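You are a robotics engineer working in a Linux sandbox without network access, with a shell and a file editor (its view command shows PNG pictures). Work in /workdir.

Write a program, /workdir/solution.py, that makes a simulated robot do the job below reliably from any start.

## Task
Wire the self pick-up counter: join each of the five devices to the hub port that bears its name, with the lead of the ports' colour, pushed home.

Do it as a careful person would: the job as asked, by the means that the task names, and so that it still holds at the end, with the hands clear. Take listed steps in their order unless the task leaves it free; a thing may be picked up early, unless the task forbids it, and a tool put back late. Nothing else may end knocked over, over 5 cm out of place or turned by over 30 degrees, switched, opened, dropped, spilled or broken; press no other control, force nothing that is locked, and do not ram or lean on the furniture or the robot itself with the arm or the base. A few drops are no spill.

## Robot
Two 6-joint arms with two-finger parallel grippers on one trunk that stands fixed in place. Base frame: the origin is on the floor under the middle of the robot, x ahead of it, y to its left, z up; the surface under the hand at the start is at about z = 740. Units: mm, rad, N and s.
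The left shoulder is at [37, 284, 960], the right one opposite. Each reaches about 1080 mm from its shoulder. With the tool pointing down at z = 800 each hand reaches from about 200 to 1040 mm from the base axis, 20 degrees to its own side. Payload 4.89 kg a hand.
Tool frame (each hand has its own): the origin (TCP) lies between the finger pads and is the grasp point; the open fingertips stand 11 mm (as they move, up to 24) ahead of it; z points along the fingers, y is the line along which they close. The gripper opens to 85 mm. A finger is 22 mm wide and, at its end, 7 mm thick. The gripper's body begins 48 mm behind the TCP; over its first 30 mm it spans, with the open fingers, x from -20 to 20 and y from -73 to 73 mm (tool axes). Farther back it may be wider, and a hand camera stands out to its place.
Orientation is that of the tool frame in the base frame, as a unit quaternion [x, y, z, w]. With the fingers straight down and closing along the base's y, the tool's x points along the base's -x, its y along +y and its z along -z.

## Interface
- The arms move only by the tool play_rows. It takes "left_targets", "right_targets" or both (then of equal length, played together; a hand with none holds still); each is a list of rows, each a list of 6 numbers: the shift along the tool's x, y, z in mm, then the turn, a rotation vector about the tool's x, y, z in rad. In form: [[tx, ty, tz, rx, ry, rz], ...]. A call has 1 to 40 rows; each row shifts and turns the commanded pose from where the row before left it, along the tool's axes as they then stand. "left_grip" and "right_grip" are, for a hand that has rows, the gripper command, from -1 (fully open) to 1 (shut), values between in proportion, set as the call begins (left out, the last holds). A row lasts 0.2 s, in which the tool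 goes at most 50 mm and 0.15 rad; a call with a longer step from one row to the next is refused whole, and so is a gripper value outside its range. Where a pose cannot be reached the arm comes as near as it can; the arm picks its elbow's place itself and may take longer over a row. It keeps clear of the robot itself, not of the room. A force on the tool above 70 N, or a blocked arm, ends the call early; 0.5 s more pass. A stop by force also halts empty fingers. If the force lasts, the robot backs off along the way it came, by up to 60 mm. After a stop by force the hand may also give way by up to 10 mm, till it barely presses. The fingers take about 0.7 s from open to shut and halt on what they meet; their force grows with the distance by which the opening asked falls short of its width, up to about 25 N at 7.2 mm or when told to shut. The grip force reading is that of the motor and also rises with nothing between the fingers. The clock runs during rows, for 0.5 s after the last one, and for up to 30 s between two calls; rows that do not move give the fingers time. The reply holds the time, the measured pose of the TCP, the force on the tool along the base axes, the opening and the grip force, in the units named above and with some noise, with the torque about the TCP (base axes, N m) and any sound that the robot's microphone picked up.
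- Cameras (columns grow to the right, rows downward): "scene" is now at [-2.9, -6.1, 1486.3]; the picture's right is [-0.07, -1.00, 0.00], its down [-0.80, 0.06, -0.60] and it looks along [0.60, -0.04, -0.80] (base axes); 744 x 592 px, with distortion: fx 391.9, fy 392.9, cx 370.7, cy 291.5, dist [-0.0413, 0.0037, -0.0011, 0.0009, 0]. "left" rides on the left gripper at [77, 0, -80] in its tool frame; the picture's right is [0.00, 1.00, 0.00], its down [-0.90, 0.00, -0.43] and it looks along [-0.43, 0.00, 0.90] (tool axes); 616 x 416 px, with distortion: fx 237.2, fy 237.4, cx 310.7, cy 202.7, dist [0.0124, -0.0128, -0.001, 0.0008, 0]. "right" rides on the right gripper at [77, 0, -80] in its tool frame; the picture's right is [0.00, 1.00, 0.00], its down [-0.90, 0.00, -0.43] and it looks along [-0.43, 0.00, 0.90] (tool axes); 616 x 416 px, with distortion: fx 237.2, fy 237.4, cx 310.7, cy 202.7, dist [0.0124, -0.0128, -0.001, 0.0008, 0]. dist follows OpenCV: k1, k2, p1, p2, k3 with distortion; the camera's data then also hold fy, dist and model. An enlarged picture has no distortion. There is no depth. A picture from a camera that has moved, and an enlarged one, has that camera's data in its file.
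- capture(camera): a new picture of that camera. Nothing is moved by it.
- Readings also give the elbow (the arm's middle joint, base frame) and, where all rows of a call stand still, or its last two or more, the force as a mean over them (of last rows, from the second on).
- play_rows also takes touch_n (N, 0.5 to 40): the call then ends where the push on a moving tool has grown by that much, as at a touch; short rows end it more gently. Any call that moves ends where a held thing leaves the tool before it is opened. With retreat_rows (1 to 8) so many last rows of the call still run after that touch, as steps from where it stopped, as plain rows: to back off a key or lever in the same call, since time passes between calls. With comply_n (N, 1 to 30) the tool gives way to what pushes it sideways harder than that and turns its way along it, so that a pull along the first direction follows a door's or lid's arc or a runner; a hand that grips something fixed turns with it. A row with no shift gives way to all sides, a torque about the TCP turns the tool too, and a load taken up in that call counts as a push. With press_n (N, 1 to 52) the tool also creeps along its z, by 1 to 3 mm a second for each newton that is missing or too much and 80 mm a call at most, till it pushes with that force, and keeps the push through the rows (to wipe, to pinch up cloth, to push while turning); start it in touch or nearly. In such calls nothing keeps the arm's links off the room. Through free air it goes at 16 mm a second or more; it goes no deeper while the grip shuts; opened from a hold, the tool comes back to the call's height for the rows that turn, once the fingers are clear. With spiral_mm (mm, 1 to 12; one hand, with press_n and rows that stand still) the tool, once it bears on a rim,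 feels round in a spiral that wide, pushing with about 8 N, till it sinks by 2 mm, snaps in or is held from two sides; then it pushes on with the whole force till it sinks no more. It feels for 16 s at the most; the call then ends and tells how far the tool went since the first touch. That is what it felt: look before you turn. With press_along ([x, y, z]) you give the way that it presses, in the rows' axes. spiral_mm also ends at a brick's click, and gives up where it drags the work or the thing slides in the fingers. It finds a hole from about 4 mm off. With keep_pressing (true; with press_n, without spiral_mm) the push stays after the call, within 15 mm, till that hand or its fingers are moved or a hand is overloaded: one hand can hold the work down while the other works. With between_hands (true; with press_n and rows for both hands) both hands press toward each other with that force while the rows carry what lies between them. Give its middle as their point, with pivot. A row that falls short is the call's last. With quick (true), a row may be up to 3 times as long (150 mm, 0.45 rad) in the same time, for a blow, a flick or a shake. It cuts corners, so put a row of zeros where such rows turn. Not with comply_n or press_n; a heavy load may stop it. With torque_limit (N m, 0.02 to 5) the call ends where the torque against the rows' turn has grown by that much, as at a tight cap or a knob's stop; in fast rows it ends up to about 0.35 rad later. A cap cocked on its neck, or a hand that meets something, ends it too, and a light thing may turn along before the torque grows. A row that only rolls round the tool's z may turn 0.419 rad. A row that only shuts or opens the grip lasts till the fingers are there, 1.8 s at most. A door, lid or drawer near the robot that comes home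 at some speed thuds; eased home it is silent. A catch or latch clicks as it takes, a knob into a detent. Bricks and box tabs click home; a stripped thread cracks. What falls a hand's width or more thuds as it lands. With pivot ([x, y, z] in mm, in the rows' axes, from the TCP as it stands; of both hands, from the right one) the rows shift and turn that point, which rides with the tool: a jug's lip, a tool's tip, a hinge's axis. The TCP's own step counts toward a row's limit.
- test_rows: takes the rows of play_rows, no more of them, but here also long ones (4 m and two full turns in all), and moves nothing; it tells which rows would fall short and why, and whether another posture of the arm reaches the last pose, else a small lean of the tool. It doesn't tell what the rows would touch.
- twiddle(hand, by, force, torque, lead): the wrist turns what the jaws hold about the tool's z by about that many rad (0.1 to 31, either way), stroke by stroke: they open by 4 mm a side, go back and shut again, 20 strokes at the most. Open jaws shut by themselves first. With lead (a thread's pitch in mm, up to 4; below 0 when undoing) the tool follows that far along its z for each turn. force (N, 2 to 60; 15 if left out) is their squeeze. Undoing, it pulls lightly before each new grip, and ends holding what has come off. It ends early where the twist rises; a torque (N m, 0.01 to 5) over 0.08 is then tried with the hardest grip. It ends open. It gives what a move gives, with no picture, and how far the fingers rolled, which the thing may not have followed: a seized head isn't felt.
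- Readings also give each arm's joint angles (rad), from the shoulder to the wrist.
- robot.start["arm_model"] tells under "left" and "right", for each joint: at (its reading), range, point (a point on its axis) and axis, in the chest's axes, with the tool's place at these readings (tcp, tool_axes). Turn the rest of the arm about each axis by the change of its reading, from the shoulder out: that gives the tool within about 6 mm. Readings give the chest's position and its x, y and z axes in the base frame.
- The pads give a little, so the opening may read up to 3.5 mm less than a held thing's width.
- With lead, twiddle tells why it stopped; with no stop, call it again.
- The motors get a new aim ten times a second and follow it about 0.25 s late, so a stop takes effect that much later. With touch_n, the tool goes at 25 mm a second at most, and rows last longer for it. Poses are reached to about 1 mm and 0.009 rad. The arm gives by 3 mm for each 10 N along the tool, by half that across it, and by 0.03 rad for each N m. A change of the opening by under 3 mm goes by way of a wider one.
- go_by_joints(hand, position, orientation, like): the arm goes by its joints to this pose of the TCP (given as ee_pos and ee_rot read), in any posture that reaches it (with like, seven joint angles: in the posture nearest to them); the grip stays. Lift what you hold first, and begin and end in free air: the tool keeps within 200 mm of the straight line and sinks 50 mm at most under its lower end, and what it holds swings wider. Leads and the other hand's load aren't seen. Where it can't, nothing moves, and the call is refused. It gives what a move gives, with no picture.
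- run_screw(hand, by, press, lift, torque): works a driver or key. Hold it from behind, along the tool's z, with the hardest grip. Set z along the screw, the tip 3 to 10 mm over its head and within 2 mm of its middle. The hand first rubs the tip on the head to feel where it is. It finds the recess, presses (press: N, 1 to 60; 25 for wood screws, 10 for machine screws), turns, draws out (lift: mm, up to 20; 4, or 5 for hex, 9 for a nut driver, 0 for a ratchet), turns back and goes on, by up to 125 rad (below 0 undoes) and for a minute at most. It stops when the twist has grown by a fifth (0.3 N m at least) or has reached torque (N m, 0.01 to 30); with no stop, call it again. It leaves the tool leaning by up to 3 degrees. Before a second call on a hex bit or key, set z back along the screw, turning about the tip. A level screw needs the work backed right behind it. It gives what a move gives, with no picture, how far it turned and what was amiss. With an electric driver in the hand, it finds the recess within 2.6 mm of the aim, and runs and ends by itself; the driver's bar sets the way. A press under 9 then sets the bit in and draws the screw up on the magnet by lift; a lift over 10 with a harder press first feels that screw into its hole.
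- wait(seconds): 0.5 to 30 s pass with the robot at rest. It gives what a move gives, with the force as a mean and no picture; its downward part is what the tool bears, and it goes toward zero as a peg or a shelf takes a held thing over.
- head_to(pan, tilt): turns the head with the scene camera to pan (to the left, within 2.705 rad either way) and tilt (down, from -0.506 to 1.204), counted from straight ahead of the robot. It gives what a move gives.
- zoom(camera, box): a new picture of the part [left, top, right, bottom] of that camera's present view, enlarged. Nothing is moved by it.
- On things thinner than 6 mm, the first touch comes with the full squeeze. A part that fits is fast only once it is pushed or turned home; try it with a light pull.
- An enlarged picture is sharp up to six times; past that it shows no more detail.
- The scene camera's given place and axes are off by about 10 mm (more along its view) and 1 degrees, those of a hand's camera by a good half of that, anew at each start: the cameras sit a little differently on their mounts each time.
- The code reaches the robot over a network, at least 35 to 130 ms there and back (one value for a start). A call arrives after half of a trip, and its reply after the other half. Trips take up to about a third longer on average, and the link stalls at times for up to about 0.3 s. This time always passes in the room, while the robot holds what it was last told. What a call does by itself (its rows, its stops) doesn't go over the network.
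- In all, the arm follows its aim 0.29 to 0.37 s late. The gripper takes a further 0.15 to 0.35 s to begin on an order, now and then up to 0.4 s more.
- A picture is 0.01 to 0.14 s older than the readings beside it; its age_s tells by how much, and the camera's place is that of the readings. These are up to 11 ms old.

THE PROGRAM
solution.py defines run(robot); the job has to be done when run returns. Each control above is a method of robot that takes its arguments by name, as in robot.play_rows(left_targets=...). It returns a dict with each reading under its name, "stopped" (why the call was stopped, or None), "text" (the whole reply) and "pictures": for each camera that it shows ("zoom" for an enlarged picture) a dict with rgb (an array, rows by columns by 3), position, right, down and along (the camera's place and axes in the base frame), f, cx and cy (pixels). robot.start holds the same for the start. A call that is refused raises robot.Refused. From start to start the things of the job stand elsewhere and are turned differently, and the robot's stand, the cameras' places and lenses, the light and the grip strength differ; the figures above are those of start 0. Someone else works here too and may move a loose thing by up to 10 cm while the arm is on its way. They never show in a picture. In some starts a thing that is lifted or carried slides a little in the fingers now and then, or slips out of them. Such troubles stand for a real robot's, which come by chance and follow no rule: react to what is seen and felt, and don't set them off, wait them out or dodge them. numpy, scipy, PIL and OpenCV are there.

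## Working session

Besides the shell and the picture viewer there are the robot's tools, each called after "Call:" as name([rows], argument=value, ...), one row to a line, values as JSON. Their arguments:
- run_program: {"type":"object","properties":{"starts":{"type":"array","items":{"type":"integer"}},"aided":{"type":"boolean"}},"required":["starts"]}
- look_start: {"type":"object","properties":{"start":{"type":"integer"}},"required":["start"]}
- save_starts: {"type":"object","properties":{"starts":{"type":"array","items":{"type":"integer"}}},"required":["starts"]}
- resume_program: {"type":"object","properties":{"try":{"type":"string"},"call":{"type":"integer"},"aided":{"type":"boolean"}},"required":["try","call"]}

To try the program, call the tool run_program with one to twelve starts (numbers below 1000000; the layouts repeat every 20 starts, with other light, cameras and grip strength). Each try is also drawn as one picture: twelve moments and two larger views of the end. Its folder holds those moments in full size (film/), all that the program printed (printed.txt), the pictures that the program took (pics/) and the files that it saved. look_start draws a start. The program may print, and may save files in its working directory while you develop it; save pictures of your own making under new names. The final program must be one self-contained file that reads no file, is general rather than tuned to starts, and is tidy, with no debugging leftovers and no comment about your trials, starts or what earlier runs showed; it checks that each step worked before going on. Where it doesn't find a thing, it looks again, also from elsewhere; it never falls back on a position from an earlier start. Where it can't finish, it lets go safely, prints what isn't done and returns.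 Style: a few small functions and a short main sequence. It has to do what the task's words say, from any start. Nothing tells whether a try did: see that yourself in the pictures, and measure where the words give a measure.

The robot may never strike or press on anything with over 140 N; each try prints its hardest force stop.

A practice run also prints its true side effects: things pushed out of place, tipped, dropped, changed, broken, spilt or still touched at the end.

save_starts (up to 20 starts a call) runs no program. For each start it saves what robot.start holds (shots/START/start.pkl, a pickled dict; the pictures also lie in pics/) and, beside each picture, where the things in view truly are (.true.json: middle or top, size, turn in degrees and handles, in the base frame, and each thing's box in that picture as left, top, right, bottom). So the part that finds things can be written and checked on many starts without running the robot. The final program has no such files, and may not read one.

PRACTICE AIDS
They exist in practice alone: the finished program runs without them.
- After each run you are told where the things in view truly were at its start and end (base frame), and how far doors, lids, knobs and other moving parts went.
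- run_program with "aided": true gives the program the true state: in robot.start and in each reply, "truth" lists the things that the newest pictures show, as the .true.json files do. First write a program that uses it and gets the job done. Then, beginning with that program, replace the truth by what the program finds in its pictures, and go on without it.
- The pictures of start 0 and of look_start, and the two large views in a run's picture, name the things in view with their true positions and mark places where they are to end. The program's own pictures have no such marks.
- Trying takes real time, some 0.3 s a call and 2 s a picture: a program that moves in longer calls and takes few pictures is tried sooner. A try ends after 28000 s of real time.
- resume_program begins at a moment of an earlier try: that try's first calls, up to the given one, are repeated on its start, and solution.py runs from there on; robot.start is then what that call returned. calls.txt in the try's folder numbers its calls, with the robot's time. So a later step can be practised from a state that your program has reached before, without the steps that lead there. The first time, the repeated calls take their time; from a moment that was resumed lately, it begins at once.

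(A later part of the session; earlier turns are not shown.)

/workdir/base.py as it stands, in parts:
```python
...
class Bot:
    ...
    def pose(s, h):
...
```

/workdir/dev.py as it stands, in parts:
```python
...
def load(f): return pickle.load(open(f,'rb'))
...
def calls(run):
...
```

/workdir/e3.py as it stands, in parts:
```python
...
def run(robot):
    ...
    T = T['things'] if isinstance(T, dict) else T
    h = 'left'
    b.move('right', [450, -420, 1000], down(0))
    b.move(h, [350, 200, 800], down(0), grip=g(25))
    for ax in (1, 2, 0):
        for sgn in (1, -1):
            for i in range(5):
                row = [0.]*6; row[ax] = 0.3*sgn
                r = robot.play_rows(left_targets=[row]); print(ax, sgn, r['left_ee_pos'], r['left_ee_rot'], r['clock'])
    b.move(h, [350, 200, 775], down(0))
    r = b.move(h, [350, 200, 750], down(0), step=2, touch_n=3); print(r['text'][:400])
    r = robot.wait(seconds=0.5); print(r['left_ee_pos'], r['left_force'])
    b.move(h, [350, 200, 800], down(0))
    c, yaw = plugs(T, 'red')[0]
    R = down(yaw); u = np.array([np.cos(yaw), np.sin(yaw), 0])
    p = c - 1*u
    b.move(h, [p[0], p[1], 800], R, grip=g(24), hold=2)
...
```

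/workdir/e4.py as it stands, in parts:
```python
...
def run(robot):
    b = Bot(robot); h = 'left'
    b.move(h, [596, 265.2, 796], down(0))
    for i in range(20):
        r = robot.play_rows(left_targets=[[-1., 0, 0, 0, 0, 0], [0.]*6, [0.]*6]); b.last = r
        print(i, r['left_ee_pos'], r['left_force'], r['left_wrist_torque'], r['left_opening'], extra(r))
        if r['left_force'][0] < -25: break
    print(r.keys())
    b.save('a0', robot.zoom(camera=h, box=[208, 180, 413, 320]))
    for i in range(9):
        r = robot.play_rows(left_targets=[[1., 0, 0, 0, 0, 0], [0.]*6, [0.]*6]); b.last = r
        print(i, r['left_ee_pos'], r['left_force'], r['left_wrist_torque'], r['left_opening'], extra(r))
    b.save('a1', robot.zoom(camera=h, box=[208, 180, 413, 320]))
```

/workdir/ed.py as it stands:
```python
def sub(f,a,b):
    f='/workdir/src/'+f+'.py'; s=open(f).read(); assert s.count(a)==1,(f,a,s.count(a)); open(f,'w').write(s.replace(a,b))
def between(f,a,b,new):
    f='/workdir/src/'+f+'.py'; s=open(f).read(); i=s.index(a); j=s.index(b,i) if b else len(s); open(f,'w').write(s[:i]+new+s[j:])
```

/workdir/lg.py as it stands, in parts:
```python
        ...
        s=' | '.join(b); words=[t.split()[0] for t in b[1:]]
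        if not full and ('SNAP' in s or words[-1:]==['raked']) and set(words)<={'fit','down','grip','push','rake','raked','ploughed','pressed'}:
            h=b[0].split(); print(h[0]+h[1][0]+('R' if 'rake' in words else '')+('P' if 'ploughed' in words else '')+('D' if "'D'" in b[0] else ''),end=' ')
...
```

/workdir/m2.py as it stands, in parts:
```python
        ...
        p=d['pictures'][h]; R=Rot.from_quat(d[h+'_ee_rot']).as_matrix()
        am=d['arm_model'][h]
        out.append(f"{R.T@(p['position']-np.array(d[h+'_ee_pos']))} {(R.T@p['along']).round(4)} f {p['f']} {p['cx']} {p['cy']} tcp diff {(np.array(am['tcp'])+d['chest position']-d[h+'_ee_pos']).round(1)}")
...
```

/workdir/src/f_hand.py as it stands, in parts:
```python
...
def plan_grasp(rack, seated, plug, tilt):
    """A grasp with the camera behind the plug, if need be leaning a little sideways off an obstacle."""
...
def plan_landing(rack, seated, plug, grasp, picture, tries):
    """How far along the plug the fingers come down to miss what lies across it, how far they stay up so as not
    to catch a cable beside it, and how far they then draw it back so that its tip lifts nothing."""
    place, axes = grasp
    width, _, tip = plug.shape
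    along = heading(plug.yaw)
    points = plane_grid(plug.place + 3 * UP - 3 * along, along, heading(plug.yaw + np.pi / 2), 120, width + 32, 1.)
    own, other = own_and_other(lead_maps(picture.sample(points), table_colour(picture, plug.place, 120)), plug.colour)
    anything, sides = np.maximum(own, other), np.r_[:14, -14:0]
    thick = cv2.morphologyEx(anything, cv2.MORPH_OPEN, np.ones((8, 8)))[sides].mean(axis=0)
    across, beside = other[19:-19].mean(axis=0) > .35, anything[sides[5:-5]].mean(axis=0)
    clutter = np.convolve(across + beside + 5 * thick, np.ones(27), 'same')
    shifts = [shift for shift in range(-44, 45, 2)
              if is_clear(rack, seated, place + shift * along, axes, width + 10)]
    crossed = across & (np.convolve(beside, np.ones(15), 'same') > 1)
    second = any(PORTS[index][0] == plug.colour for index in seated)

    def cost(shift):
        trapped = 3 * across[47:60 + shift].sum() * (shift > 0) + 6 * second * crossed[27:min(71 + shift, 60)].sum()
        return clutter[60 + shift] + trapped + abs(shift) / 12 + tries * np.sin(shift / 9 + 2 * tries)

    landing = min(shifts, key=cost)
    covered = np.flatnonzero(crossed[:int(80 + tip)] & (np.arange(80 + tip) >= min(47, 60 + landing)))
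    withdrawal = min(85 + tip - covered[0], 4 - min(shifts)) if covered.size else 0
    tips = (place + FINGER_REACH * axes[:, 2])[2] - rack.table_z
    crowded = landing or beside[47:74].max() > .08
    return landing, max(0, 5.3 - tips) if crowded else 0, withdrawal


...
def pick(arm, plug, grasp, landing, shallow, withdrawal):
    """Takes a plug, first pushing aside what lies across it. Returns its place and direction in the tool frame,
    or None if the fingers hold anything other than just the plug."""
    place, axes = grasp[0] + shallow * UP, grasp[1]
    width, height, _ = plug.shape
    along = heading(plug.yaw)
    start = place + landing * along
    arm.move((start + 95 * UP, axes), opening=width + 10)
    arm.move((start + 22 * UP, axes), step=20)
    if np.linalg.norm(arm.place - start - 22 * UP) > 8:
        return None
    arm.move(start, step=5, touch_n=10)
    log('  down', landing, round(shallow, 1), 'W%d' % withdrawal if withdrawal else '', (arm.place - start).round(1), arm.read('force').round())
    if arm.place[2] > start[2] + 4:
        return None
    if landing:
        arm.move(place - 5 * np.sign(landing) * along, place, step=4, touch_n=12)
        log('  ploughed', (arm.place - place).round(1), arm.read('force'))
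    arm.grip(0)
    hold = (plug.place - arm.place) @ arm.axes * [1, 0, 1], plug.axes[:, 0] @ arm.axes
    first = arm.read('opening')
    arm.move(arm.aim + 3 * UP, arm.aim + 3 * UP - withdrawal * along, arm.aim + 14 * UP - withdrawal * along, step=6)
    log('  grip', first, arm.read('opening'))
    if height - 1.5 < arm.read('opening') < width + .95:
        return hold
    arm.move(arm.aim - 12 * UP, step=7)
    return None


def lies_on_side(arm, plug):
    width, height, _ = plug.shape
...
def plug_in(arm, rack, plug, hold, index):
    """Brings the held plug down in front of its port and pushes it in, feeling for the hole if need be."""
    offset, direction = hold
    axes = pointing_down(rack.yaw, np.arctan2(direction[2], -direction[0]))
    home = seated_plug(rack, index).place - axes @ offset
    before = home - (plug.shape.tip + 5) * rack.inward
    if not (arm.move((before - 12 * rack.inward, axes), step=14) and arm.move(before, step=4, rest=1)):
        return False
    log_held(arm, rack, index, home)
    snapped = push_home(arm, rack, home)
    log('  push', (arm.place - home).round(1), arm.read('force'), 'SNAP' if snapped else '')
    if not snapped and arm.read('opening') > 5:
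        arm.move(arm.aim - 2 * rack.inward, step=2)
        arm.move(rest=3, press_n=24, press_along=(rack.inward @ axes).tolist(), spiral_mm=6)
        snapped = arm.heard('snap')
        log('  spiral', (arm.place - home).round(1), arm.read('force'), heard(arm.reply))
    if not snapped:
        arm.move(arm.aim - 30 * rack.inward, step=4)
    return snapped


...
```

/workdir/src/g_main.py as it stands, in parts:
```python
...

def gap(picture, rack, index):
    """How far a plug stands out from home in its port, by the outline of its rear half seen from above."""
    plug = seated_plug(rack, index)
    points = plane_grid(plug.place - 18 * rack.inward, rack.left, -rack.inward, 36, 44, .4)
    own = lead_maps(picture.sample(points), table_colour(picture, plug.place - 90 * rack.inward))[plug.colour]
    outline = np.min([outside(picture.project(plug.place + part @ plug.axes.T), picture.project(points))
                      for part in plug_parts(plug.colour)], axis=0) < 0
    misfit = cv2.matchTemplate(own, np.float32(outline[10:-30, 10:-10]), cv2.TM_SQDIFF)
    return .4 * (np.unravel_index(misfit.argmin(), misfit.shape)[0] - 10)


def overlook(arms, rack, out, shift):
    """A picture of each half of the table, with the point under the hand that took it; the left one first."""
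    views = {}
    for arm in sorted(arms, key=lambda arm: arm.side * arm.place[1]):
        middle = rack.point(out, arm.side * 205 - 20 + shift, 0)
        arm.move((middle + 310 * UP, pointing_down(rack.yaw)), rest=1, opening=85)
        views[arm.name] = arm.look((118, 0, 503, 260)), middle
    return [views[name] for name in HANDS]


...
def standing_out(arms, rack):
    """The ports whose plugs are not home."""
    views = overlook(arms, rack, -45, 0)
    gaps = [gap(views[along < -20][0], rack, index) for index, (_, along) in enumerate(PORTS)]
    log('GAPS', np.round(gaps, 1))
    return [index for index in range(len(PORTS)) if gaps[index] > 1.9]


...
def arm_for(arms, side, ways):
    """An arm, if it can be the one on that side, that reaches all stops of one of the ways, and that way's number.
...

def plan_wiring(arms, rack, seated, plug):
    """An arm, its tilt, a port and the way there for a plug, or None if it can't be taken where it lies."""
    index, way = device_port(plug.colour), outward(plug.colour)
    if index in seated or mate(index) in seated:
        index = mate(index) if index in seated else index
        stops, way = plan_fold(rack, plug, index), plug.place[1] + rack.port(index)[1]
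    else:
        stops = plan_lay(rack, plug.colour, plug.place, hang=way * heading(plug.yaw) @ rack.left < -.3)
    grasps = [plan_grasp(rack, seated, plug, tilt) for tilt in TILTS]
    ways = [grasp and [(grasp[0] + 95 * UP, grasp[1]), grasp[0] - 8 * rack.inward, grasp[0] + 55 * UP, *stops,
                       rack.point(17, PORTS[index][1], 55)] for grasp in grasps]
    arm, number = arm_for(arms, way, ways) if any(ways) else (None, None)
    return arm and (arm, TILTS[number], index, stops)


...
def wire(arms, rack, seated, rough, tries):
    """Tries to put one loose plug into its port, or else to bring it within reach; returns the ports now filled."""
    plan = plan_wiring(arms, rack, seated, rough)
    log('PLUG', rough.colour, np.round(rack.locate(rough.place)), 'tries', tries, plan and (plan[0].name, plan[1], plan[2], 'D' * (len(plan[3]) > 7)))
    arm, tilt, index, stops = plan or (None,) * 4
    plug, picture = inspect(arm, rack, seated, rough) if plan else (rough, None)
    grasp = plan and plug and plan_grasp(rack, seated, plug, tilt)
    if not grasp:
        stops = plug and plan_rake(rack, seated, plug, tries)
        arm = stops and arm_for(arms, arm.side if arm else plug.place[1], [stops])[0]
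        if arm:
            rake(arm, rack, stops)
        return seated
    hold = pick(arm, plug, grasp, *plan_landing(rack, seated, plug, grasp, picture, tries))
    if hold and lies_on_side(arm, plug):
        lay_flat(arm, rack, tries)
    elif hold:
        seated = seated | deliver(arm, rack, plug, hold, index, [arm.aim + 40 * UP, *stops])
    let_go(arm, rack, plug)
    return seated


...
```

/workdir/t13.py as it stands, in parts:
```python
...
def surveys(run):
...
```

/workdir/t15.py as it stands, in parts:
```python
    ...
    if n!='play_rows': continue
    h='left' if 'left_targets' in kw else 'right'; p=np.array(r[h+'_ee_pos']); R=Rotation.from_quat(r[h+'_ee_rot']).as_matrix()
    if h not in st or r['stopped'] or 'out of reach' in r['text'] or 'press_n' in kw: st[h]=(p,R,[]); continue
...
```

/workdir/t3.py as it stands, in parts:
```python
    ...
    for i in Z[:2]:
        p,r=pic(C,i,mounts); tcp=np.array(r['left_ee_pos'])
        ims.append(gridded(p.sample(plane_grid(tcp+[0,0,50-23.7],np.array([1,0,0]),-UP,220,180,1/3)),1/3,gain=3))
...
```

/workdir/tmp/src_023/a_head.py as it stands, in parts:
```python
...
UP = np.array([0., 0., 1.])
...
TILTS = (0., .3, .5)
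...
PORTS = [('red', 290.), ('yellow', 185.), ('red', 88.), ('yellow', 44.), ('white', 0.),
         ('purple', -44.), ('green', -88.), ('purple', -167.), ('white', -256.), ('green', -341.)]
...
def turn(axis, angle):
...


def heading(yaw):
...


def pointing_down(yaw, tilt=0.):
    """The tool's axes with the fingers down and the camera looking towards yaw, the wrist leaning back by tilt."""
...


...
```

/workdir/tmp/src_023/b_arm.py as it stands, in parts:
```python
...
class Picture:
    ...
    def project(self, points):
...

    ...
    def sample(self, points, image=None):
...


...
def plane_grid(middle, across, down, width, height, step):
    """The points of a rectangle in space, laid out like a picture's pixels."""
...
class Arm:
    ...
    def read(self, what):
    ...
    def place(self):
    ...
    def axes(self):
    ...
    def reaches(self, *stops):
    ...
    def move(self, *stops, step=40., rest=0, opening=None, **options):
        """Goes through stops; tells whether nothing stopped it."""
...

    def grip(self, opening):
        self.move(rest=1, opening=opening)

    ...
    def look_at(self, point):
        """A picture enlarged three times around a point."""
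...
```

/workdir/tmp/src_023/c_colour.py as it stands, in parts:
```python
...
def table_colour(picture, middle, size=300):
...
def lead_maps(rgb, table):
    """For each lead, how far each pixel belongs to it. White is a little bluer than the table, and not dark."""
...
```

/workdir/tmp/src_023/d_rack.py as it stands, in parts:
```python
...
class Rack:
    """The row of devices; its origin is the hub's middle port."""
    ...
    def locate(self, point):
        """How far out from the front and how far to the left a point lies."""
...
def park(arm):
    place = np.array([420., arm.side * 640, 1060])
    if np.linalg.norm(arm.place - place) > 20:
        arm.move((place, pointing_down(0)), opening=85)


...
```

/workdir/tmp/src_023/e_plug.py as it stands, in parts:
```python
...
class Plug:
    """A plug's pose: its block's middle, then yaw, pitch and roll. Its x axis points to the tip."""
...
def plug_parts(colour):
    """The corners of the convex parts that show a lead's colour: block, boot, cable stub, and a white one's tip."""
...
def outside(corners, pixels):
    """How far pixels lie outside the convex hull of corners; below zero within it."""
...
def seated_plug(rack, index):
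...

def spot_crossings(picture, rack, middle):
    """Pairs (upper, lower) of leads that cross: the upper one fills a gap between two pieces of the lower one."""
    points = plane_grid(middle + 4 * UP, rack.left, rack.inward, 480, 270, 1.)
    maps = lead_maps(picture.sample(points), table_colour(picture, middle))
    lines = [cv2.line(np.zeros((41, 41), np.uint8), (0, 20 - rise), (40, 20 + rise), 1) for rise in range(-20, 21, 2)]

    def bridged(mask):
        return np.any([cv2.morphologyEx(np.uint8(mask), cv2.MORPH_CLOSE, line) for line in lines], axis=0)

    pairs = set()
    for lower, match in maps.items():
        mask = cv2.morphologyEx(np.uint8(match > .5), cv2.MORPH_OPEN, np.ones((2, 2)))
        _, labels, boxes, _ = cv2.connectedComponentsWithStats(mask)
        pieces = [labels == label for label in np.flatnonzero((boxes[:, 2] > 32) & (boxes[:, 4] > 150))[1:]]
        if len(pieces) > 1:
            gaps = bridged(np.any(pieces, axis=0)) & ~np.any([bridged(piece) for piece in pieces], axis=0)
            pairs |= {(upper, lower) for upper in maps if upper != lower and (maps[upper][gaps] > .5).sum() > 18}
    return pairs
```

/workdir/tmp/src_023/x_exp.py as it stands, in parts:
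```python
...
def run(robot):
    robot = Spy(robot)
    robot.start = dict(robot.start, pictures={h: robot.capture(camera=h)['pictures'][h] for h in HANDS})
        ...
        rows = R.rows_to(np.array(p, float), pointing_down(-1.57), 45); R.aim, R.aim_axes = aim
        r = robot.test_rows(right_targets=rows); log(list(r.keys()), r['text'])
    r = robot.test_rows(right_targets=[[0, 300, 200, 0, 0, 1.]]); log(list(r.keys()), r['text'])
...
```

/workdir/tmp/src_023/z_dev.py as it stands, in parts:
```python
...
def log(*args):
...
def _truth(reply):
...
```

View /workdir/tmp/a.png

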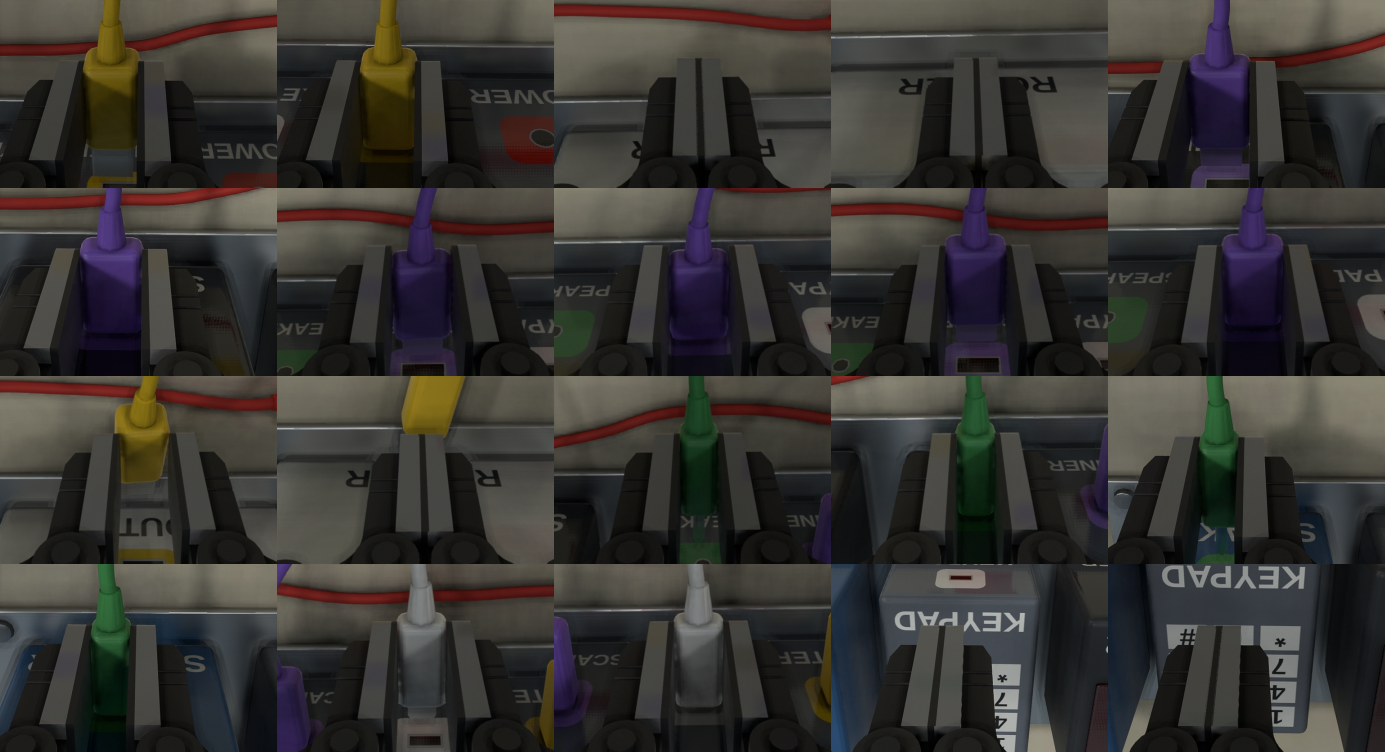

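```bash
cd /workdir && grep -n -A7 '^\[951\]' runs/025_start18/log.txt | cut -c1-330; grep -A8 '^\[971\]' runs/025_start18/log.txt | cut -c1-330; python - <<'E'
from t13 import *
np.set_printoptions(suppress=True,linewidth=220,precision=2)
C=calls('025_start18'); pose,m=load('runs/025_start18/calib.pkl'); rack=Rack(pose)
for i in range(952,982):
    n,kw,r=C[i]
    if 'left_targets' in kw:
        if n=='test_rows': print(i,'test',len(kw['left_targets']),r['text'][:150].replace('\n',' ')); continue
        p=np.array(r['left_ee_pos']); A=Rotation.from_quat(r['left_ee_rot']).as_matrix()
        print(i,len(kw['left_targets']),{k:(round(v,2) if isinstance(v,float) else v) for k,v in kw.items() if 'targets' not in k and k!='press_along'},np.round(rack.locate(p)),round(p[2]-740),A[:,2],r['left_force'],r['left_opening'],np.array(r['left_joint angles']),(r['stopped'] or '')[:30])
print([ (j['range']) for j in load('shots/0/start.pkl')['arm_model']['left']['joints']] if 'joints' in load('shots/0/start.pkl')['arm_model']['left'] else load('shots/0/start.pkl')['arm_model']['left'])
E
```

```text
267:[951] PLUG yellow [138. 251.] tries 1 ('left', 0.0, 3, '')
268-[955]   fit [140.  251.5] z22.1 ypr [150. -37.  40.] doubt 0.09/0.032 | err [0.6 1.  2. ] yaw -156 tilt 51 [736.0, 783.0]
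269-[956]        SHORT n: row 22 (row 22: joint 6 at its end (1 is at the shoulder); short by 2.0 mm and 0.14 rad)
270-[957]        SHORT n: row 1 (row 1: joint 6 at its end (1 is at the shoulder); short by 14.0 mm and 0.087 rad)
271-[960]        SHORT n: row 1 (row 1: joint 6 at its end (1 is at the shoulder); short by 5.0 mm and 0.105 rad)
272-[963] SURVEY [5, 7] under: w(242,-256,-90 d0.01) g(167,-373,-90 d0.08) w(268,267,90 d0.24) y(151,252,-20 d0.30) r(41,308,0 d0.35) g(158,147,100 d0.37) y(40,180,0 d0.39) y(173,261,-29 d0.54) g(146,85,-80 d0.57) r(146,156,119 d0.65 c0.09)
273-[968]        SHORT n: row 1 (row 1: joint 6 at its end (1 is at the shoulder); short by 16.0 mm and 0.122 rad)
274-[971] PLUG yellow [ 40. 181.] tries 0 None
[971] PLUG yellow [ 40. 181.] tries 0 None
[973]        SHORT n: row 1 (row 1: joint 6 at its end (1 is at the shoulder); short by 15.0 mm and 0.122 rad)
[975]        STOP stopped in row 24 (left hand): the force on the tool passed its limit at 92 N (the readings are from after the stop) (hand on the other arm); the commanded pose is now the measured one
[979]        SHORT n: row 1 (row 1: joint 6 at its end (1 is at the shoulder); short by 6.0 mm and 0.105 rad)
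[980] SURVEY [5, 7] under: w(242,-256,-90 d0.03) g(167,-372,-90 d0.08) y(30,173,0 d0.15) r(37,303,0 d0.24) w(266,265,90 d0.33) y(151,250,-20 d0.34) g(158,147,100 d0.37) y(173,258,-20 d0.50) g(147,94,-80 d0.55) r(146,154,119 d0.60 c0.13)
[982] PLUG yellow [ 31. 173.] tries 1 ('left', 0.0, 1, '')
[986]   fit [ 12.5 185.4] z33.5 ypr [0. 2. 8.] doubt 0.04/0.007 | err [ 2.1  0.4 -1.6] yaw 0 tilt 90 [768.0, 782.0]
[992]   rake [ 3.5 -0.9 19.1] [-7.2 -0.3  7.3]
[993]   raked [-67.4  -0.6  17.8] [ 0.1 -0.2 -0.6]
952 8 {'left_grip': -1.0} [147. 130.] 149 [ 0.  0. -1.] [0.1, -0.3, 0.6] 85.2 [ 0.17  0.22  0.    2.03  2.24  1.57 -0.53] 
954 5 {'left_grip': -1.0} [ 84. 205.] 152 [-0. -0. -1.] [-0.5, -0.4, -0.1] 85.2 [ 0.01  0.28  0.    1.93  2.21  1.57 -0.69] 
956 25 {'left_grip': 0.41} [ 89. 218.] 134 [-0.56  0.16 -0.81] [-0.3, -0.7, 0.0] 24.8 [ 0.05  0.6   0.    1.45  1.44  1.7  -3.06] 
957 5 {} [ 89. 218.] 132 [-0.56  0.16 -0.81] [-1.1, 0.1, 0.1] 24.8 [ 0.05  0.6   0.    1.46  1.45  1.71 -3.06] 
958 1 {'left_grip': 0.32} [ 89. 217.] 132 [-0.56  0.16 -0.81] [-0.1, -0.5, -0.6] 28.7 [ 0.05  0.6   0.    1.45  1.45  1.71 -3.06] 
959 1 {} [ 89. 217.] 132 [-0.56  0.16 -0.81] [-0.2, -0.4, -0.1] 28.7 [ 0.05  0.6   0.    1.45  1.45  1.71 -3.06] 
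960 28 {'left_grip': -1.0} [ 90. 216.] 133 [-0.56  0.18 -0.81] [0.5, -1.5, 0.2] 85.0 [ 0.06  0.6   0.    1.45  1.45  1.72 -3.06] 
965 test 15 left hand would fall short: row 1, 2, 3, 4, 5, 6, 7, 8, 9, 10, 11, 12, 13, 14, 15 (row 1: joint 6 at its end (1 is at the shoulder); short by 14.0 mm 
966 test 15 left hand would fall short: row 1, 2, 3, 4, 5, 6, 7, 8, 9, 10, 11, 12, 13, 14, 15 (row 1: joint 6 at its end (1 is at the shoulder); short by 13.0 mm 
967 test 15 left hand would fall short: row 1, 2, 3, 4, 5, 6, 7, 8, 9, 10, 11, 12, 13, 14, 15 (row 1: joint 6 at its end (1 is at the shoulder); short by 12.0 mm 
968 27 {'left_grip': -1.0} [ 90. 216.] 133 [-0.56  0.18 -0.81] [0.5, 0.1, -0.1] 85.0 [ 0.06  0.6   0.    1.45  1.45  1.72 -3.06] 
972 test 6 left hand would fall short: row 1, 2, 3, 4, 5, 6 (row 1: joint 6 at its end (1 is at the shoulder); short by 14.0 mm and 0.593 rad; another posture of
973 27 {'left_grip': -1.0} [ 91. 216.] 134 [-0.56  0.18 -0.81] [-0.2, 0.4, 0.4] 85.0 [ 0.06  0.6   0.    1.46  1.45  1.72 -3.06] 
979 28 {'left_grip': -1.0} [ 84. 237.] 132 [-0.57  0.14 -0.81] [0.0, -0.3, -0.9] 85.2 [ 0.01  0.61  0.    1.45  1.45  1.71 -3.06] 
{'at': [0.16755, 0.16616, 0.0, 1.55142, 1.71758, 1.5708, 0.16755], 'range': [[-2.96706, 2.96706], [-1.65806, 1.95477], [0.0, 0.0], [0.03491, 2.86234], [-1.15192, 4.76475], [-2.96706, 2.96706], [-3.05433, 3.05433]], 'point': [[60.0, 420.0, 0.0], [37.0, 283.9, 0.0], [37.0, 283.9, 0.0], [128.1, 401.4, 419.1], [510.5, 336.7, 361.8], [489.3, 211.5, 361.8], [587.9, 194.8, 261.8]], 'axis': [[0.0, 0.0, -1.0], [0.1668, 0.986, 0.0], [0.0, 0.0, 0.0], [0.1668, 0.986, 0.0], [-0.1668, -0.986, 0.0], [0.986, -0.1668, 0.0001], [-0.0001, 0.0001, 1.0]], 'slides': [False, False, False, False, False, False, False], 'tcp': [587.9, 194.8, 119.8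], 'tool_axes': [[-1.0, 0.0, -0.0001], [0.0, 1.0, -0.0001], [0.0001, -0.0001, -1.0]]}
```

```bash
cd /workdir && cp -r src tmp/src_025 && python - <<'E'
from ed import *
sub('b_arm','''    def grip(self, opening):
''','''    def travel(self, place, yaw):
        """Goes through free air with open fingers, first turning a wrist that is near its end back."""
        wrist = self.read('joint angles')[-1]
        unwound = self.aim_axes @ turn(UP, wrist - np.clip(wrist, -1.7, 1.7))
        self.move((self.aim, unwound), (place, pointing_down(yaw)), rest=1, opening=85)

    def grip(self, opening):
''')
sub('d_rack',"arm.move((place, pointing_down(0)), opening=85)","arm.travel(place, 0)")
sub('g_main',"arm.move((middle + 310 * UP, pointing_down(rack.yaw)), rest=1, opening=85)","arm.travel(middle + 310 * UP, rack.yaw)")
between('g_main','def gap(','def overlook(','')
sub('g_main','''    gaps = [gap(views[along < -20][0], rack, index) for index, (_, along) in enumerate(PORTS)]
''','''    gaps = [lag(views[along < -20][0], seated_plug(rack, index), 90, (-4, 12)) for index, (_, along) in enumerate(PORTS)]
''')
sub('e_plug','''def spot_crossings(''','''def lag(picture, plug, table_behind, span):
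    """How far a plug lies behind its pose, within span, by the outline of its rear half."""
    step, ahead, side = .4, plug.axes[:, 0], heading(plug.yaw + np.pi / 2)
    width = plug.shape.width + 2
    points = plane_grid(plug.place - 14 * ahead, side, -ahead, width, 28, step)
    outline = np.min([outside(picture.project(plug.place + part @ plug.axes.T), picture.project(points))
                      for part in plug_parts(plug.colour)], axis=0) < 0
    points = plane_grid(plug.place - (14 + np.mean(span)) * ahead, side, -ahead, width + 8, 28 + np.ptp(span), step)
    own = lead_maps(picture.sample(points), table_colour(picture, plug.place - table_behind * ahead, 2 * table_behind))
    misfit = cv2.matchTemplate(own[plug.colour], np.float32(outline), cv2.TM_SQDIFF)
    return span[0] + step * np.unravel_index(misfit.argmin(), misfit.shape)[0]


def spot_crossings(''')
between('f_hand',"    across, beside = other","    shifts = [",'''    beside = anything[sides[5:-5]].mean(axis=0)
    across = (other[19:-19].mean(axis=0) > .35) & (np.convolve(beside, np.ones(15), 'same') > 1)
    clutter = np.convolve(across + beside + 5 * thick, np.ones(27), 'same')
''')
sub('f_hand',"""    crossed = across & (np.convolve(beside, np.ones(15), 'same') > 1)
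""","")
sub('f_hand',"second * crossed[27","second * across[27")
sub('f_hand',"np.flatnonzero(crossed[:int","np.flatnonzero(across[:int")
sub('f_hand','''    if height - 1.5 < arm.read('opening') < width + .95:
        return hold
''','''    if height - 1.5 < arm.read('opening') < width + .95:
        held = Plug(plug.colour, np.r_[arm.place + arm.axes @ hold[0], plug.pose[3:5], 0])
        slid = lag(arm.look_at(held.place - 20 * along), held, 45, (-22, 16))
        log_slid(arm, held, slid)
        if abs(slid) < 8:
            return hold[0] - slid * hold[1] * (abs(slid) > 3), hold[1]
''')
sub('g_main','''    grasp = plan and plug and plan_grasp(rack, seated, plug, tilt)
    if not grasp:
''','''    if plan and plug:
        plan = plan_wiring(arms, rack, seated, plug, arm)
        _, tilt, index, stops = plan or (None,) * 4
    grasp = plan and plug and plan_grasp(rack, seated, plug, tilt)
    if not grasp:
''')
sub('g_main','def plan_wiring(arms, rack, seated, plug):','def plan_wiring(arms, rack, seated, plug, arm=None):')
sub('g_main','''    arm, number = arm_for(arms, way, ways) if any(ways) else (None, None)
''','''    if arm:
        number = next((number for number, way in enumerate(ways) if way and arm.reaches(*way)), None)
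        return number is not None and (arm, TILTS[number], index, stops)
    arm, number = arm_for(arms, way, ways) if any(ways) else (None, None)
''')
open('src/z_dev.py','a').write('''
def log_slid(arm, held, slid):
    T = [t for t in _truth(arm.robot.last) if t[0] == held.colour and np.linalg.norm(t[1] - held.place) < 45]
    log('  slid %.1f' % slid, 'true %s' % ((held.place - T[0][1]) @ turn(UP, held.yaw)).round(1) if T else '')
    _pickle.dump((len(_LOG), held.colour, held.pose), open('held.pkl', 'ab'))
''')
E
sed -i "s/'ploughed','pressed'}/'ploughed','pressed','slid'}/" lg.py; ./b.sh
python - <<'E'
# the generalised measure on the final looks of earlier tries
from t13 import *
for d in sorted(glob.glob('runs/02[45]*_start*')):
    run=d.split('/')[1]; rack,S=surveys(run); P=sorted(S[-1][1],key=lambda p:-p.place[1])
    print(run,np.round([lag(P[a<-20],seated_plug(rack,i),90,(-4,12)) for i,(_,a) in enumerate(PORTS)],1))
E
```

```text
024_start1 [ 0.   0.  -0.8 -0.4 -0.4  0.  -0.4 -0.4 -0.4  0. ]
024_start14 [ 0.4  0.8  0.4  0.4  1.2  0.  -0.4 -0.4  0.  -1.2]
024_start15 [ 0.4  0.8  0.4  0.8  0.8 -0.4 -0.8 -0.4 -0.4 -1.2]
024_start17 [ 0.   0.4 -0.4  0.   0.  -0.4 -0.8 -0.4 -0.4 -0.8]
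024_start18 [-0.8 -0.8 -1.2 -0.8 -0.4  0.  -0.4 -0.4  0.  -0.8]
024_start19 [ 0.4  0.4 -0.4 -0.4 -0.4  0.8  0.4  0.4  0.  -0.8]
024_start6 [-1.2 -0.4 -0.8 -0.8 -0.4 -0.4 -0.4 -0.4  0.  -0.4]
024_start9 [-0.8 -0.4 -0.8 -0.4 -0.8  0.   0.   0.   0.  -0.8]
025_start1 [-0.8 -0.8 -1.2 -0.8 -0.8 -0.4 -0.4 -0.4 -0.4 -0.4]
025_start14 [-0.4  0.  -1.2 -0.4  0.   0.   0.  -0.4  0.  -0.8]
025_start15 [-0.4  0.  -0.4 -0.4 -0.4 -0.8 -0.8 -0.8 -0.4 -1.2]
025_start18 [-0.8 -0.4 -0.8 -4.  -4.   0.  -4.   0.  -4.  -4. ]
025_start6 [-0.8 -0.4 -0.8 -0.8 -0.8  0.8  0.8  0.8  1.2  0.4]
025_start9 [ 0.   0.  -0.4  0.   0.   0.4  0.   0.4  0.4  0. ]
```

Call:
run_program(starts=[18,38,58,23,27,32], aided=true)

```text
start 18: the program ran to its end; ended at 501 s after 257 calls; force stops 0; side effects: counter white lead a on the floor; counter white lead b on the floor; picture: runs/026_start18/film.png
truly, at the start (base frame, mm): red lead middle [608.0, 121.0, 743.0]; red plug middle [628.0, 370.0, 746.0], turned -6.0 degrees; red plug middle [592.0, -128.0, 746.0], turned 179.0 degrees; purple lead middle [608.0, 8.0, 742.0]; purple plug middle [642.0, 234.0, 745.0], turned -2.0 degrees; purple plug middle [548.0, -212.0, 745.0], turned 170.0 degrees; yellow lead middle [516.0, 148.0, 743.0]; yellow plug middle [515.0, 392.0, 746.0], turned 0.0 degrees; yellow plug middle [514.0, -95.0, 746.0], turned 180.0 degrees; green lead middle [503.0, -75.0, 742.0]; green plug middle [497.0, 190.0, 745.0], turned 1.0 degrees; green plug middle [507.0, -338.0, 745.0], turned -179.0 degrees; white lead middle [424.0, 81.0, 742.0]; white plug middle [417.0, 341.0, 745.0], turned 2.0 degrees; white plug middle [433.0, -179.0, 745.0], turned -178.0 degrees; battery middle [561.0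, -417.0, 767.0], turned -90.0 degrees
truly, at the end (base frame, mm): red lead middle [539.0, 261.0, 755.0]; red plug middle [661.0, 365.0, 776.0], turned -90.0 degrees; red plug middle [662.0, 163.0, 775.0], turned -90.0 degrees; purple lead middle [549.0, -16.0, 755.0]; purple plug middle [661.0, 31.0, 775.0], turned -90.0 degrees; purple plug middle [661.0, -92.0, 775.0], turned -90.0 degrees; yellow lead middle [537.0, 183.0, 756.0]; yellow plug middle [663.0, 260.0, 775.0], turned -90.0 degrees; yellow plug middle [664.0, 119.0, 775.0], turned -90.0 degrees; green lead middle [537.0, -143.0, 756.0]; green plug middle [664.0, -13.0, 775.0], turned -90.0 degrees; green plug middle [664.0, -266.0, 775.0], turned -90.0 degrees; white lead middle [364.0, -204.0, 4.0]; white plug middle [456.0, -445.0, 5.0], turned 15.0 degrees; white plug middle [237.0, 22.0, 5.0], turned -148.0 degrees; tag barrel middle [471.0, -573.0, 772.0], turned -90.0 degrees
Not plugged home: white (port 5 from the left), white (port 9 from the left)

start 38: the program ran to its end; ended at 1011 s after 533 calls; force stops 0; side effects: none; picture: runs/026_start38/film.png
truly, at the start (base frame, mm): red lead middle [608.0, 121.0, 743.0]; red plug middle [628.0, 370.0, 746.0], turned -6.0 degrees; red plug middle [592.0, -128.0, 746.0], turned 179.0 degrees; purple lead middle [608.0, 8.0, 742.0]; purple plug middle [642.0, 234.0, 745.0], turned -2.0 degrees; purple plug middle [548.0, -212.0, 745.0], turned 170.0 degrees; yellow lead middle [516.0, 148.0, 743.0]; yellow plug middle [515.0, 392.0, 746.0], turned 0.0 degrees; yellow plug middle [514.0, -95.0, 746.0], turned 180.0 degrees; green lead middle [503.0, -75.0, 742.0]; green plug middle [497.0, 190.0, 745.0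], turned 1.0 degrees; green plug middle [507.0, -338.0, 745.0], turned -179.0 degrees; white lead middle [424.0, 81.0, 742.0]; white plug middle [417.0, 341.0, 745.0], turned 2.0 degrees; white plug middle [433.0, -179.0, 745.0], turned -178.0 degrees; battery middle [561.0, -417.0, 767.0], turned -90.0 degrees
truly, at the end (base frame, mm): red lead middle [539.0, 263.0, 755.0]; red plug middle [662.0, 365.0, 775.0], turned -90.0 degrees; red plug middle [662.0, 163.0, 775.0], turned -90.0 degrees; purple lead middle [544.0, -39.0, 756.0]; purple plug middle [661.0, 31.0, 775.0], turned -90.0 degrees; purple plug middle [661.0, -92.0, 775.0], turned -90.0 degrees; yellow lead middle [537.0, 183.0, 757.0]; yellow plug middle [664.0, 260.0, 775.0], turned -90.0 degrees; yellow plug middle [663.0, 119.0, 775.0], turned -90.0 degrees; green lead middle [537.0, -141.0, 754.0]; green plug middle [664.0, -13.0, 775.0], turned -90.0 degrees; green plug middle [664.0, -266.0, 775.0], turned -90.0 degrees; white lead middle [538.0, -59.0, 754.0]; white plug middle [660.0, -181.0, 775.0], turned -90.0 degrees; white plug middle [660.0, 75.0, 775.0], turned -90.0 degrees; tag barrel middle [471.0, -573.0, 772.0], turned -90.0 degrees
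All five leads are plugged in.

start 58: the program ran to its end; ended at 1165 s after 579 calls; force stops 0; side effects: none; picture: runs/026_start58/film.png
truly, at the start (base frame, mm): red lead middle [608.0, 121.0, 743.0]; red plug middle [628.0, 370.0, 746.0], turned -6.0 degrees; red plug middle [592.0, -128.0, 746.0], turned 179.0 degrees; purple lead middle [608.0, 8.0, 742.0]; purple plug middle [642.0, 234.0, 745.0], turned -2.0 degrees; purple plug middle [548.0, -212.0, 745.0], turned 170.0 degrees; yellow lead middle [516.0, 148.0, 743.0]; yellow plug middle [515.0, 392.0, 746.0], turned 0.0 degrees; yellow plug middle [514.0, -95.0, 746.0], turned 180.0 degrees; green lead middle [503.0, -75.0, 742.0]; green plug middle [497.0, 190.0, 745.0], turned 1.0 degrees; green plug middle [507.0, -338.0, 745.0], turned -179.0 degrees; white lead middle [424.0, 81.0, 742.0]; white plug middle [417.0, 341.0, 745.0], turned 2.0 degrees; white plug middle [433.0, -179.0, 745.0], turned -178.0 degrees; battery middle [561.0, -417.0, 767.0], turned -90.0 degrees
truly, at the end (base frame, mm): red lead middle [539.0, 265.0, 756.0]; red plug middle [662.0, 365.0, 775.0], turned -90.0 degrees; red plug middle [662.0, 163.0, 775.0], turned -90.0 degrees; purple lead middle [549.0, -23.0, 755.0]; purple plug middle [661.0, 31.0, 775.0], turned -90.0 degrees; purple plug middle [661.0, -92.0, 775.0], turned -90.0 degrees; yellow lead middle [536.0, 193.0, 756.0]; yellow plug middle [663.0, 260.0, 774.0], turned -91.0 degrees; yellow plug middle [663.0, 119.0, 775.0], turned -90.0 degrees; green lead middle [537.0, -135.0, 754.0]; green plug middle [664.0, -13.0, 775.0], turned -90.0 degrees; green plug middle [664.0, -266.0, 775.0], turned -90.0 degrees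; white lead middle [540.0, -65.0, 754.0]; white plug middle [660.0, 75.0, 774.0], turned -90.0 degrees; white plug middle [660.0, -181.0, 774.0], turned -89.0 degrees; tag barrel middle [471.0, -573.0, 772.0], turned -90.0 degrees
All five leads are plugged in.

start 23: the program ran to its end; ended at 827 s after 415 calls; force stops 0; side effects: none; picture: runs/026_start23/film.png
truly, at the start (base frame, mm): red lead middle [483.0, -106.0, 743.0]; red plug middle [488.0, 146.0, 746.0], turned -1.0 degrees; red plug middle [480.0, -358.0, 746.0], turned 179.0 degrees; purple lead middle [425.0, -163.0, 742.0]; purple plug middle [422.0, 68.0, 745.0], turned -1.0 degrees; purple plug middle [419.0, -393.0, 745.0], turned 179.0 degrees; yellow lead middle [394.0, -77.0, 743.0]; yellow plug middle [345.0, 161.0, 746.0], turned 11.0 degrees; yellow plug middle [437.0, -316.0, 747.0], turned -173.0 degrees; green lead middle [340.0, -212.0, 742.0]; green plug middle [328.0, 52.0, 745.0], turned 2.0 degrees; green plug middle [351.0, -475.0, 745.0], turned -178.0 degrees; white lead middle [290.0, -4.0, 742.0]; white plug middle [283.0, 256.0, 745.0], turned 2.0 degrees; white plug middle [299.0, -264.0, 745.0], turned -178.0 degrees; battery middle [411.0, -567.0, 767.0], turned -90.0 degrees
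truly, at the end (base frame, mm): red lead middle [389.0, 117.0, 754.0]; red plug middle [512.0, 215.0, 775.0], turned -90.0 degrees; red plug middle [512.0, 13.0, 775.0], turned -90.0 degrees; purple lead middle [393.0, -182.0, 757.0]; purple plug middle [511.0, -119.0, 775.0], turned -90.0 degrees; purple plug middle [512.0, -242.0, 775.0], turned -90.0 degrees; yellow lead middle [387.0, 35.0, 758.0]; yellow plug middle [513.0, 110.0, 775.0], turned -90.0 degrees; yellow plug middle [514.0, -31.0, 775.0], turned -90.0 degrees; green lead middle [387.0, -293.0, 755.0]; green plug middle [514.0, -163.0, 775.0], turned -90.0 degrees; green plug middle [514.0, -416.0, 775.0], turned -90.0 degrees; white lead middle [388.0, -205.0, 758.0]; white plug middle [510.0, -75.0, 775.0], turned -90.0 degrees; white plug middle [510.0, -331.0, 775.0], turned -90.0 degrees; battery middle [411.0, -619.0, 767.0], turned -90.0 degrees
All five leads are plugged in.

start 27: the program ran to its end; ended at 512 s after 270 calls; force stops 0; side effects: none; picture: runs/026_start27/film.png
truly, at the start (base frame, mm): red lead middle [406.0, 174.0, 743.0]; red plug middle [398.0, 425.0, 746.0], turned 1.0 degrees; red plug middle [410.0, -78.0, 746.0], turned -179.0 degrees; purple lead middle [384.0, -8.0, 742.0]; purple plug middle [375.0, 223.0, 745.0], turned 2.0 degrees; purple plug middle [394.0, -239.0, 745.0], turned -178.0 degrees; yellow lead middle [324.0, 163.0, 743.0]; yellow plug middle [341.0, 405.0, 746.0], turned -4.0 degrees; yellow plug middle [306.0, -80.0, 746.0], turned 176.0 degrees; green lead middle [342.0, -37.0, 743.0]; green plug middle [404.0, 217.0, 746.0], turned -23.0 degrees; green plug middle [331.0, -298.0, 745.0], turned -180.0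 degrees; white lead middle [234.0, 161.0, 742.0]; white plug middle [225.0, 421.0, 745.0], turned 2.0 degrees; white plug middle [245.0, -99.0, 745.0], turned -178.0 degrees; battery middle [361.0, -367.0, 767.0], turned -90.0 degrees
truly, at the end (base frame, mm): red lead middle [338.0, 317.0, 755.0]; red plug middle [462.0, 415.0, 775.0], turned -90.0 degrees; red plug middle [462.0, 213.0, 775.0], turned -90.0 degrees; purple lead middle [343.0, 4.0, 758.0]; purple plug middle [461.0, 81.0, 775.0], turned -90.0 degrees; purple plug middle [462.0, -42.0, 775.0], turned -90.0 degrees; yellow lead middle [336.0, 241.0, 757.0]; yellow plug middle [463.0, 310.0, 775.0], turned -90.0 degrees; yellow plug middle [463.0, 169.0, 775.0], turned -90.0 degrees; green lead middle [337.0, -88.0, 755.0]; green plug middle [464.0, 37.0, 775.0], turned -90.0 degrees; green plug middle [464.0, -216.0, 775.0], turned -90.0 degrees; white lead middle [339.0, 2.0, 756.0]; white plug middle [460.0, 125.0, 775.0], turned -90.0 degrees; white plug middle [460.0, -131.0, 775.0], turned -90.0 degrees; battery middle [361.0, -523.0, 767.0], turned -90.0 degrees
All five leads are plugged in.

start 32: the program ran to its end; ended at 1178 s after 610 calls; force stops 0; side effects: none; picture: runs/026_start32/film.png
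truly, at the start (base frame, mm): red lead middle [482.0, 113.0, 743.0]; red plug middle [473.0, 365.0, 746.0], turned 2.0 degrees; red plug middle [491.0, -138.0, 746.0], turned -178.0 degrees; purple lead middle [460.0, 43.0, 742.0]; purple plug middle [461.0, 274.0, 745.0], turned 0.0 degrees; purple plug middle [460.0, -189.0, 745.0], turned 180.0 degrees; yellow lead middle [414.0, 138.0, 743.0]; yellow plug middle [428.0, 381.0, 746.0], turned -3.0 degrees; yellow plug middle [399.0, -106.0, 746.0], turned 177.0 degrees; green lead middle [350.0, -3.0, 744.0]; green plug middle [368.0, 257.0, 746.0], turned -18.0 degrees; green plug middle [365.0, -262.0, 745.0], turned 179.0 degrees; white lead middle [343.0, 107.0, 744.0]; white plug middle [370.0, 365.0, 745.0], turned -2.0 degrees; white plug middle [357.0, -147.0, 747.0], turned -168.0 degrees; battery middle [461.0, -417.0, 767.0], turned -90.0 degrees
truly, at the end (base frame, mm): red lead middle [439.0, 271.0, 754.0]; red plug middle [562.0, 365.0, 775.0], turned -90.0 degrees; red plug middle [562.0, 163.0, 775.0], turned -90.0 degrees; purple lead middle [501.0, 36.0, 789.0]; purple plug middle [561.0, 31.0, 775.0], turned -90.0 degrees; purple plug middle [559.0, -87.0, 776.0], turned -104.0 degrees; yellow lead middle [446.0, 158.0, 770.0]; yellow plug middle [564.0, 260.0, 775.0], turned -90.0 degrees; yellow plug middle [563.0, 118.0, 775.0], turned -87.0 degrees; green lead middle [490.0, -93.0, 798.0]; green plug middle [564.0, -13.0, 775.0], turned 90.0 degrees; green plug middle [564.0, -266.0, 775.0], turned 89.0 degrees; white lead middle [493.0, -53.0, 803.0]; white plug middle [560.0, 75.0, 775.0], turned -90.0 degrees; white plug middle [560.0, -181.0, 775.0], turned -90.0 degrees;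 battery middle [461.0, -573.0, 767.0], turned -90.0 degrees
All five leads are plugged in.
```

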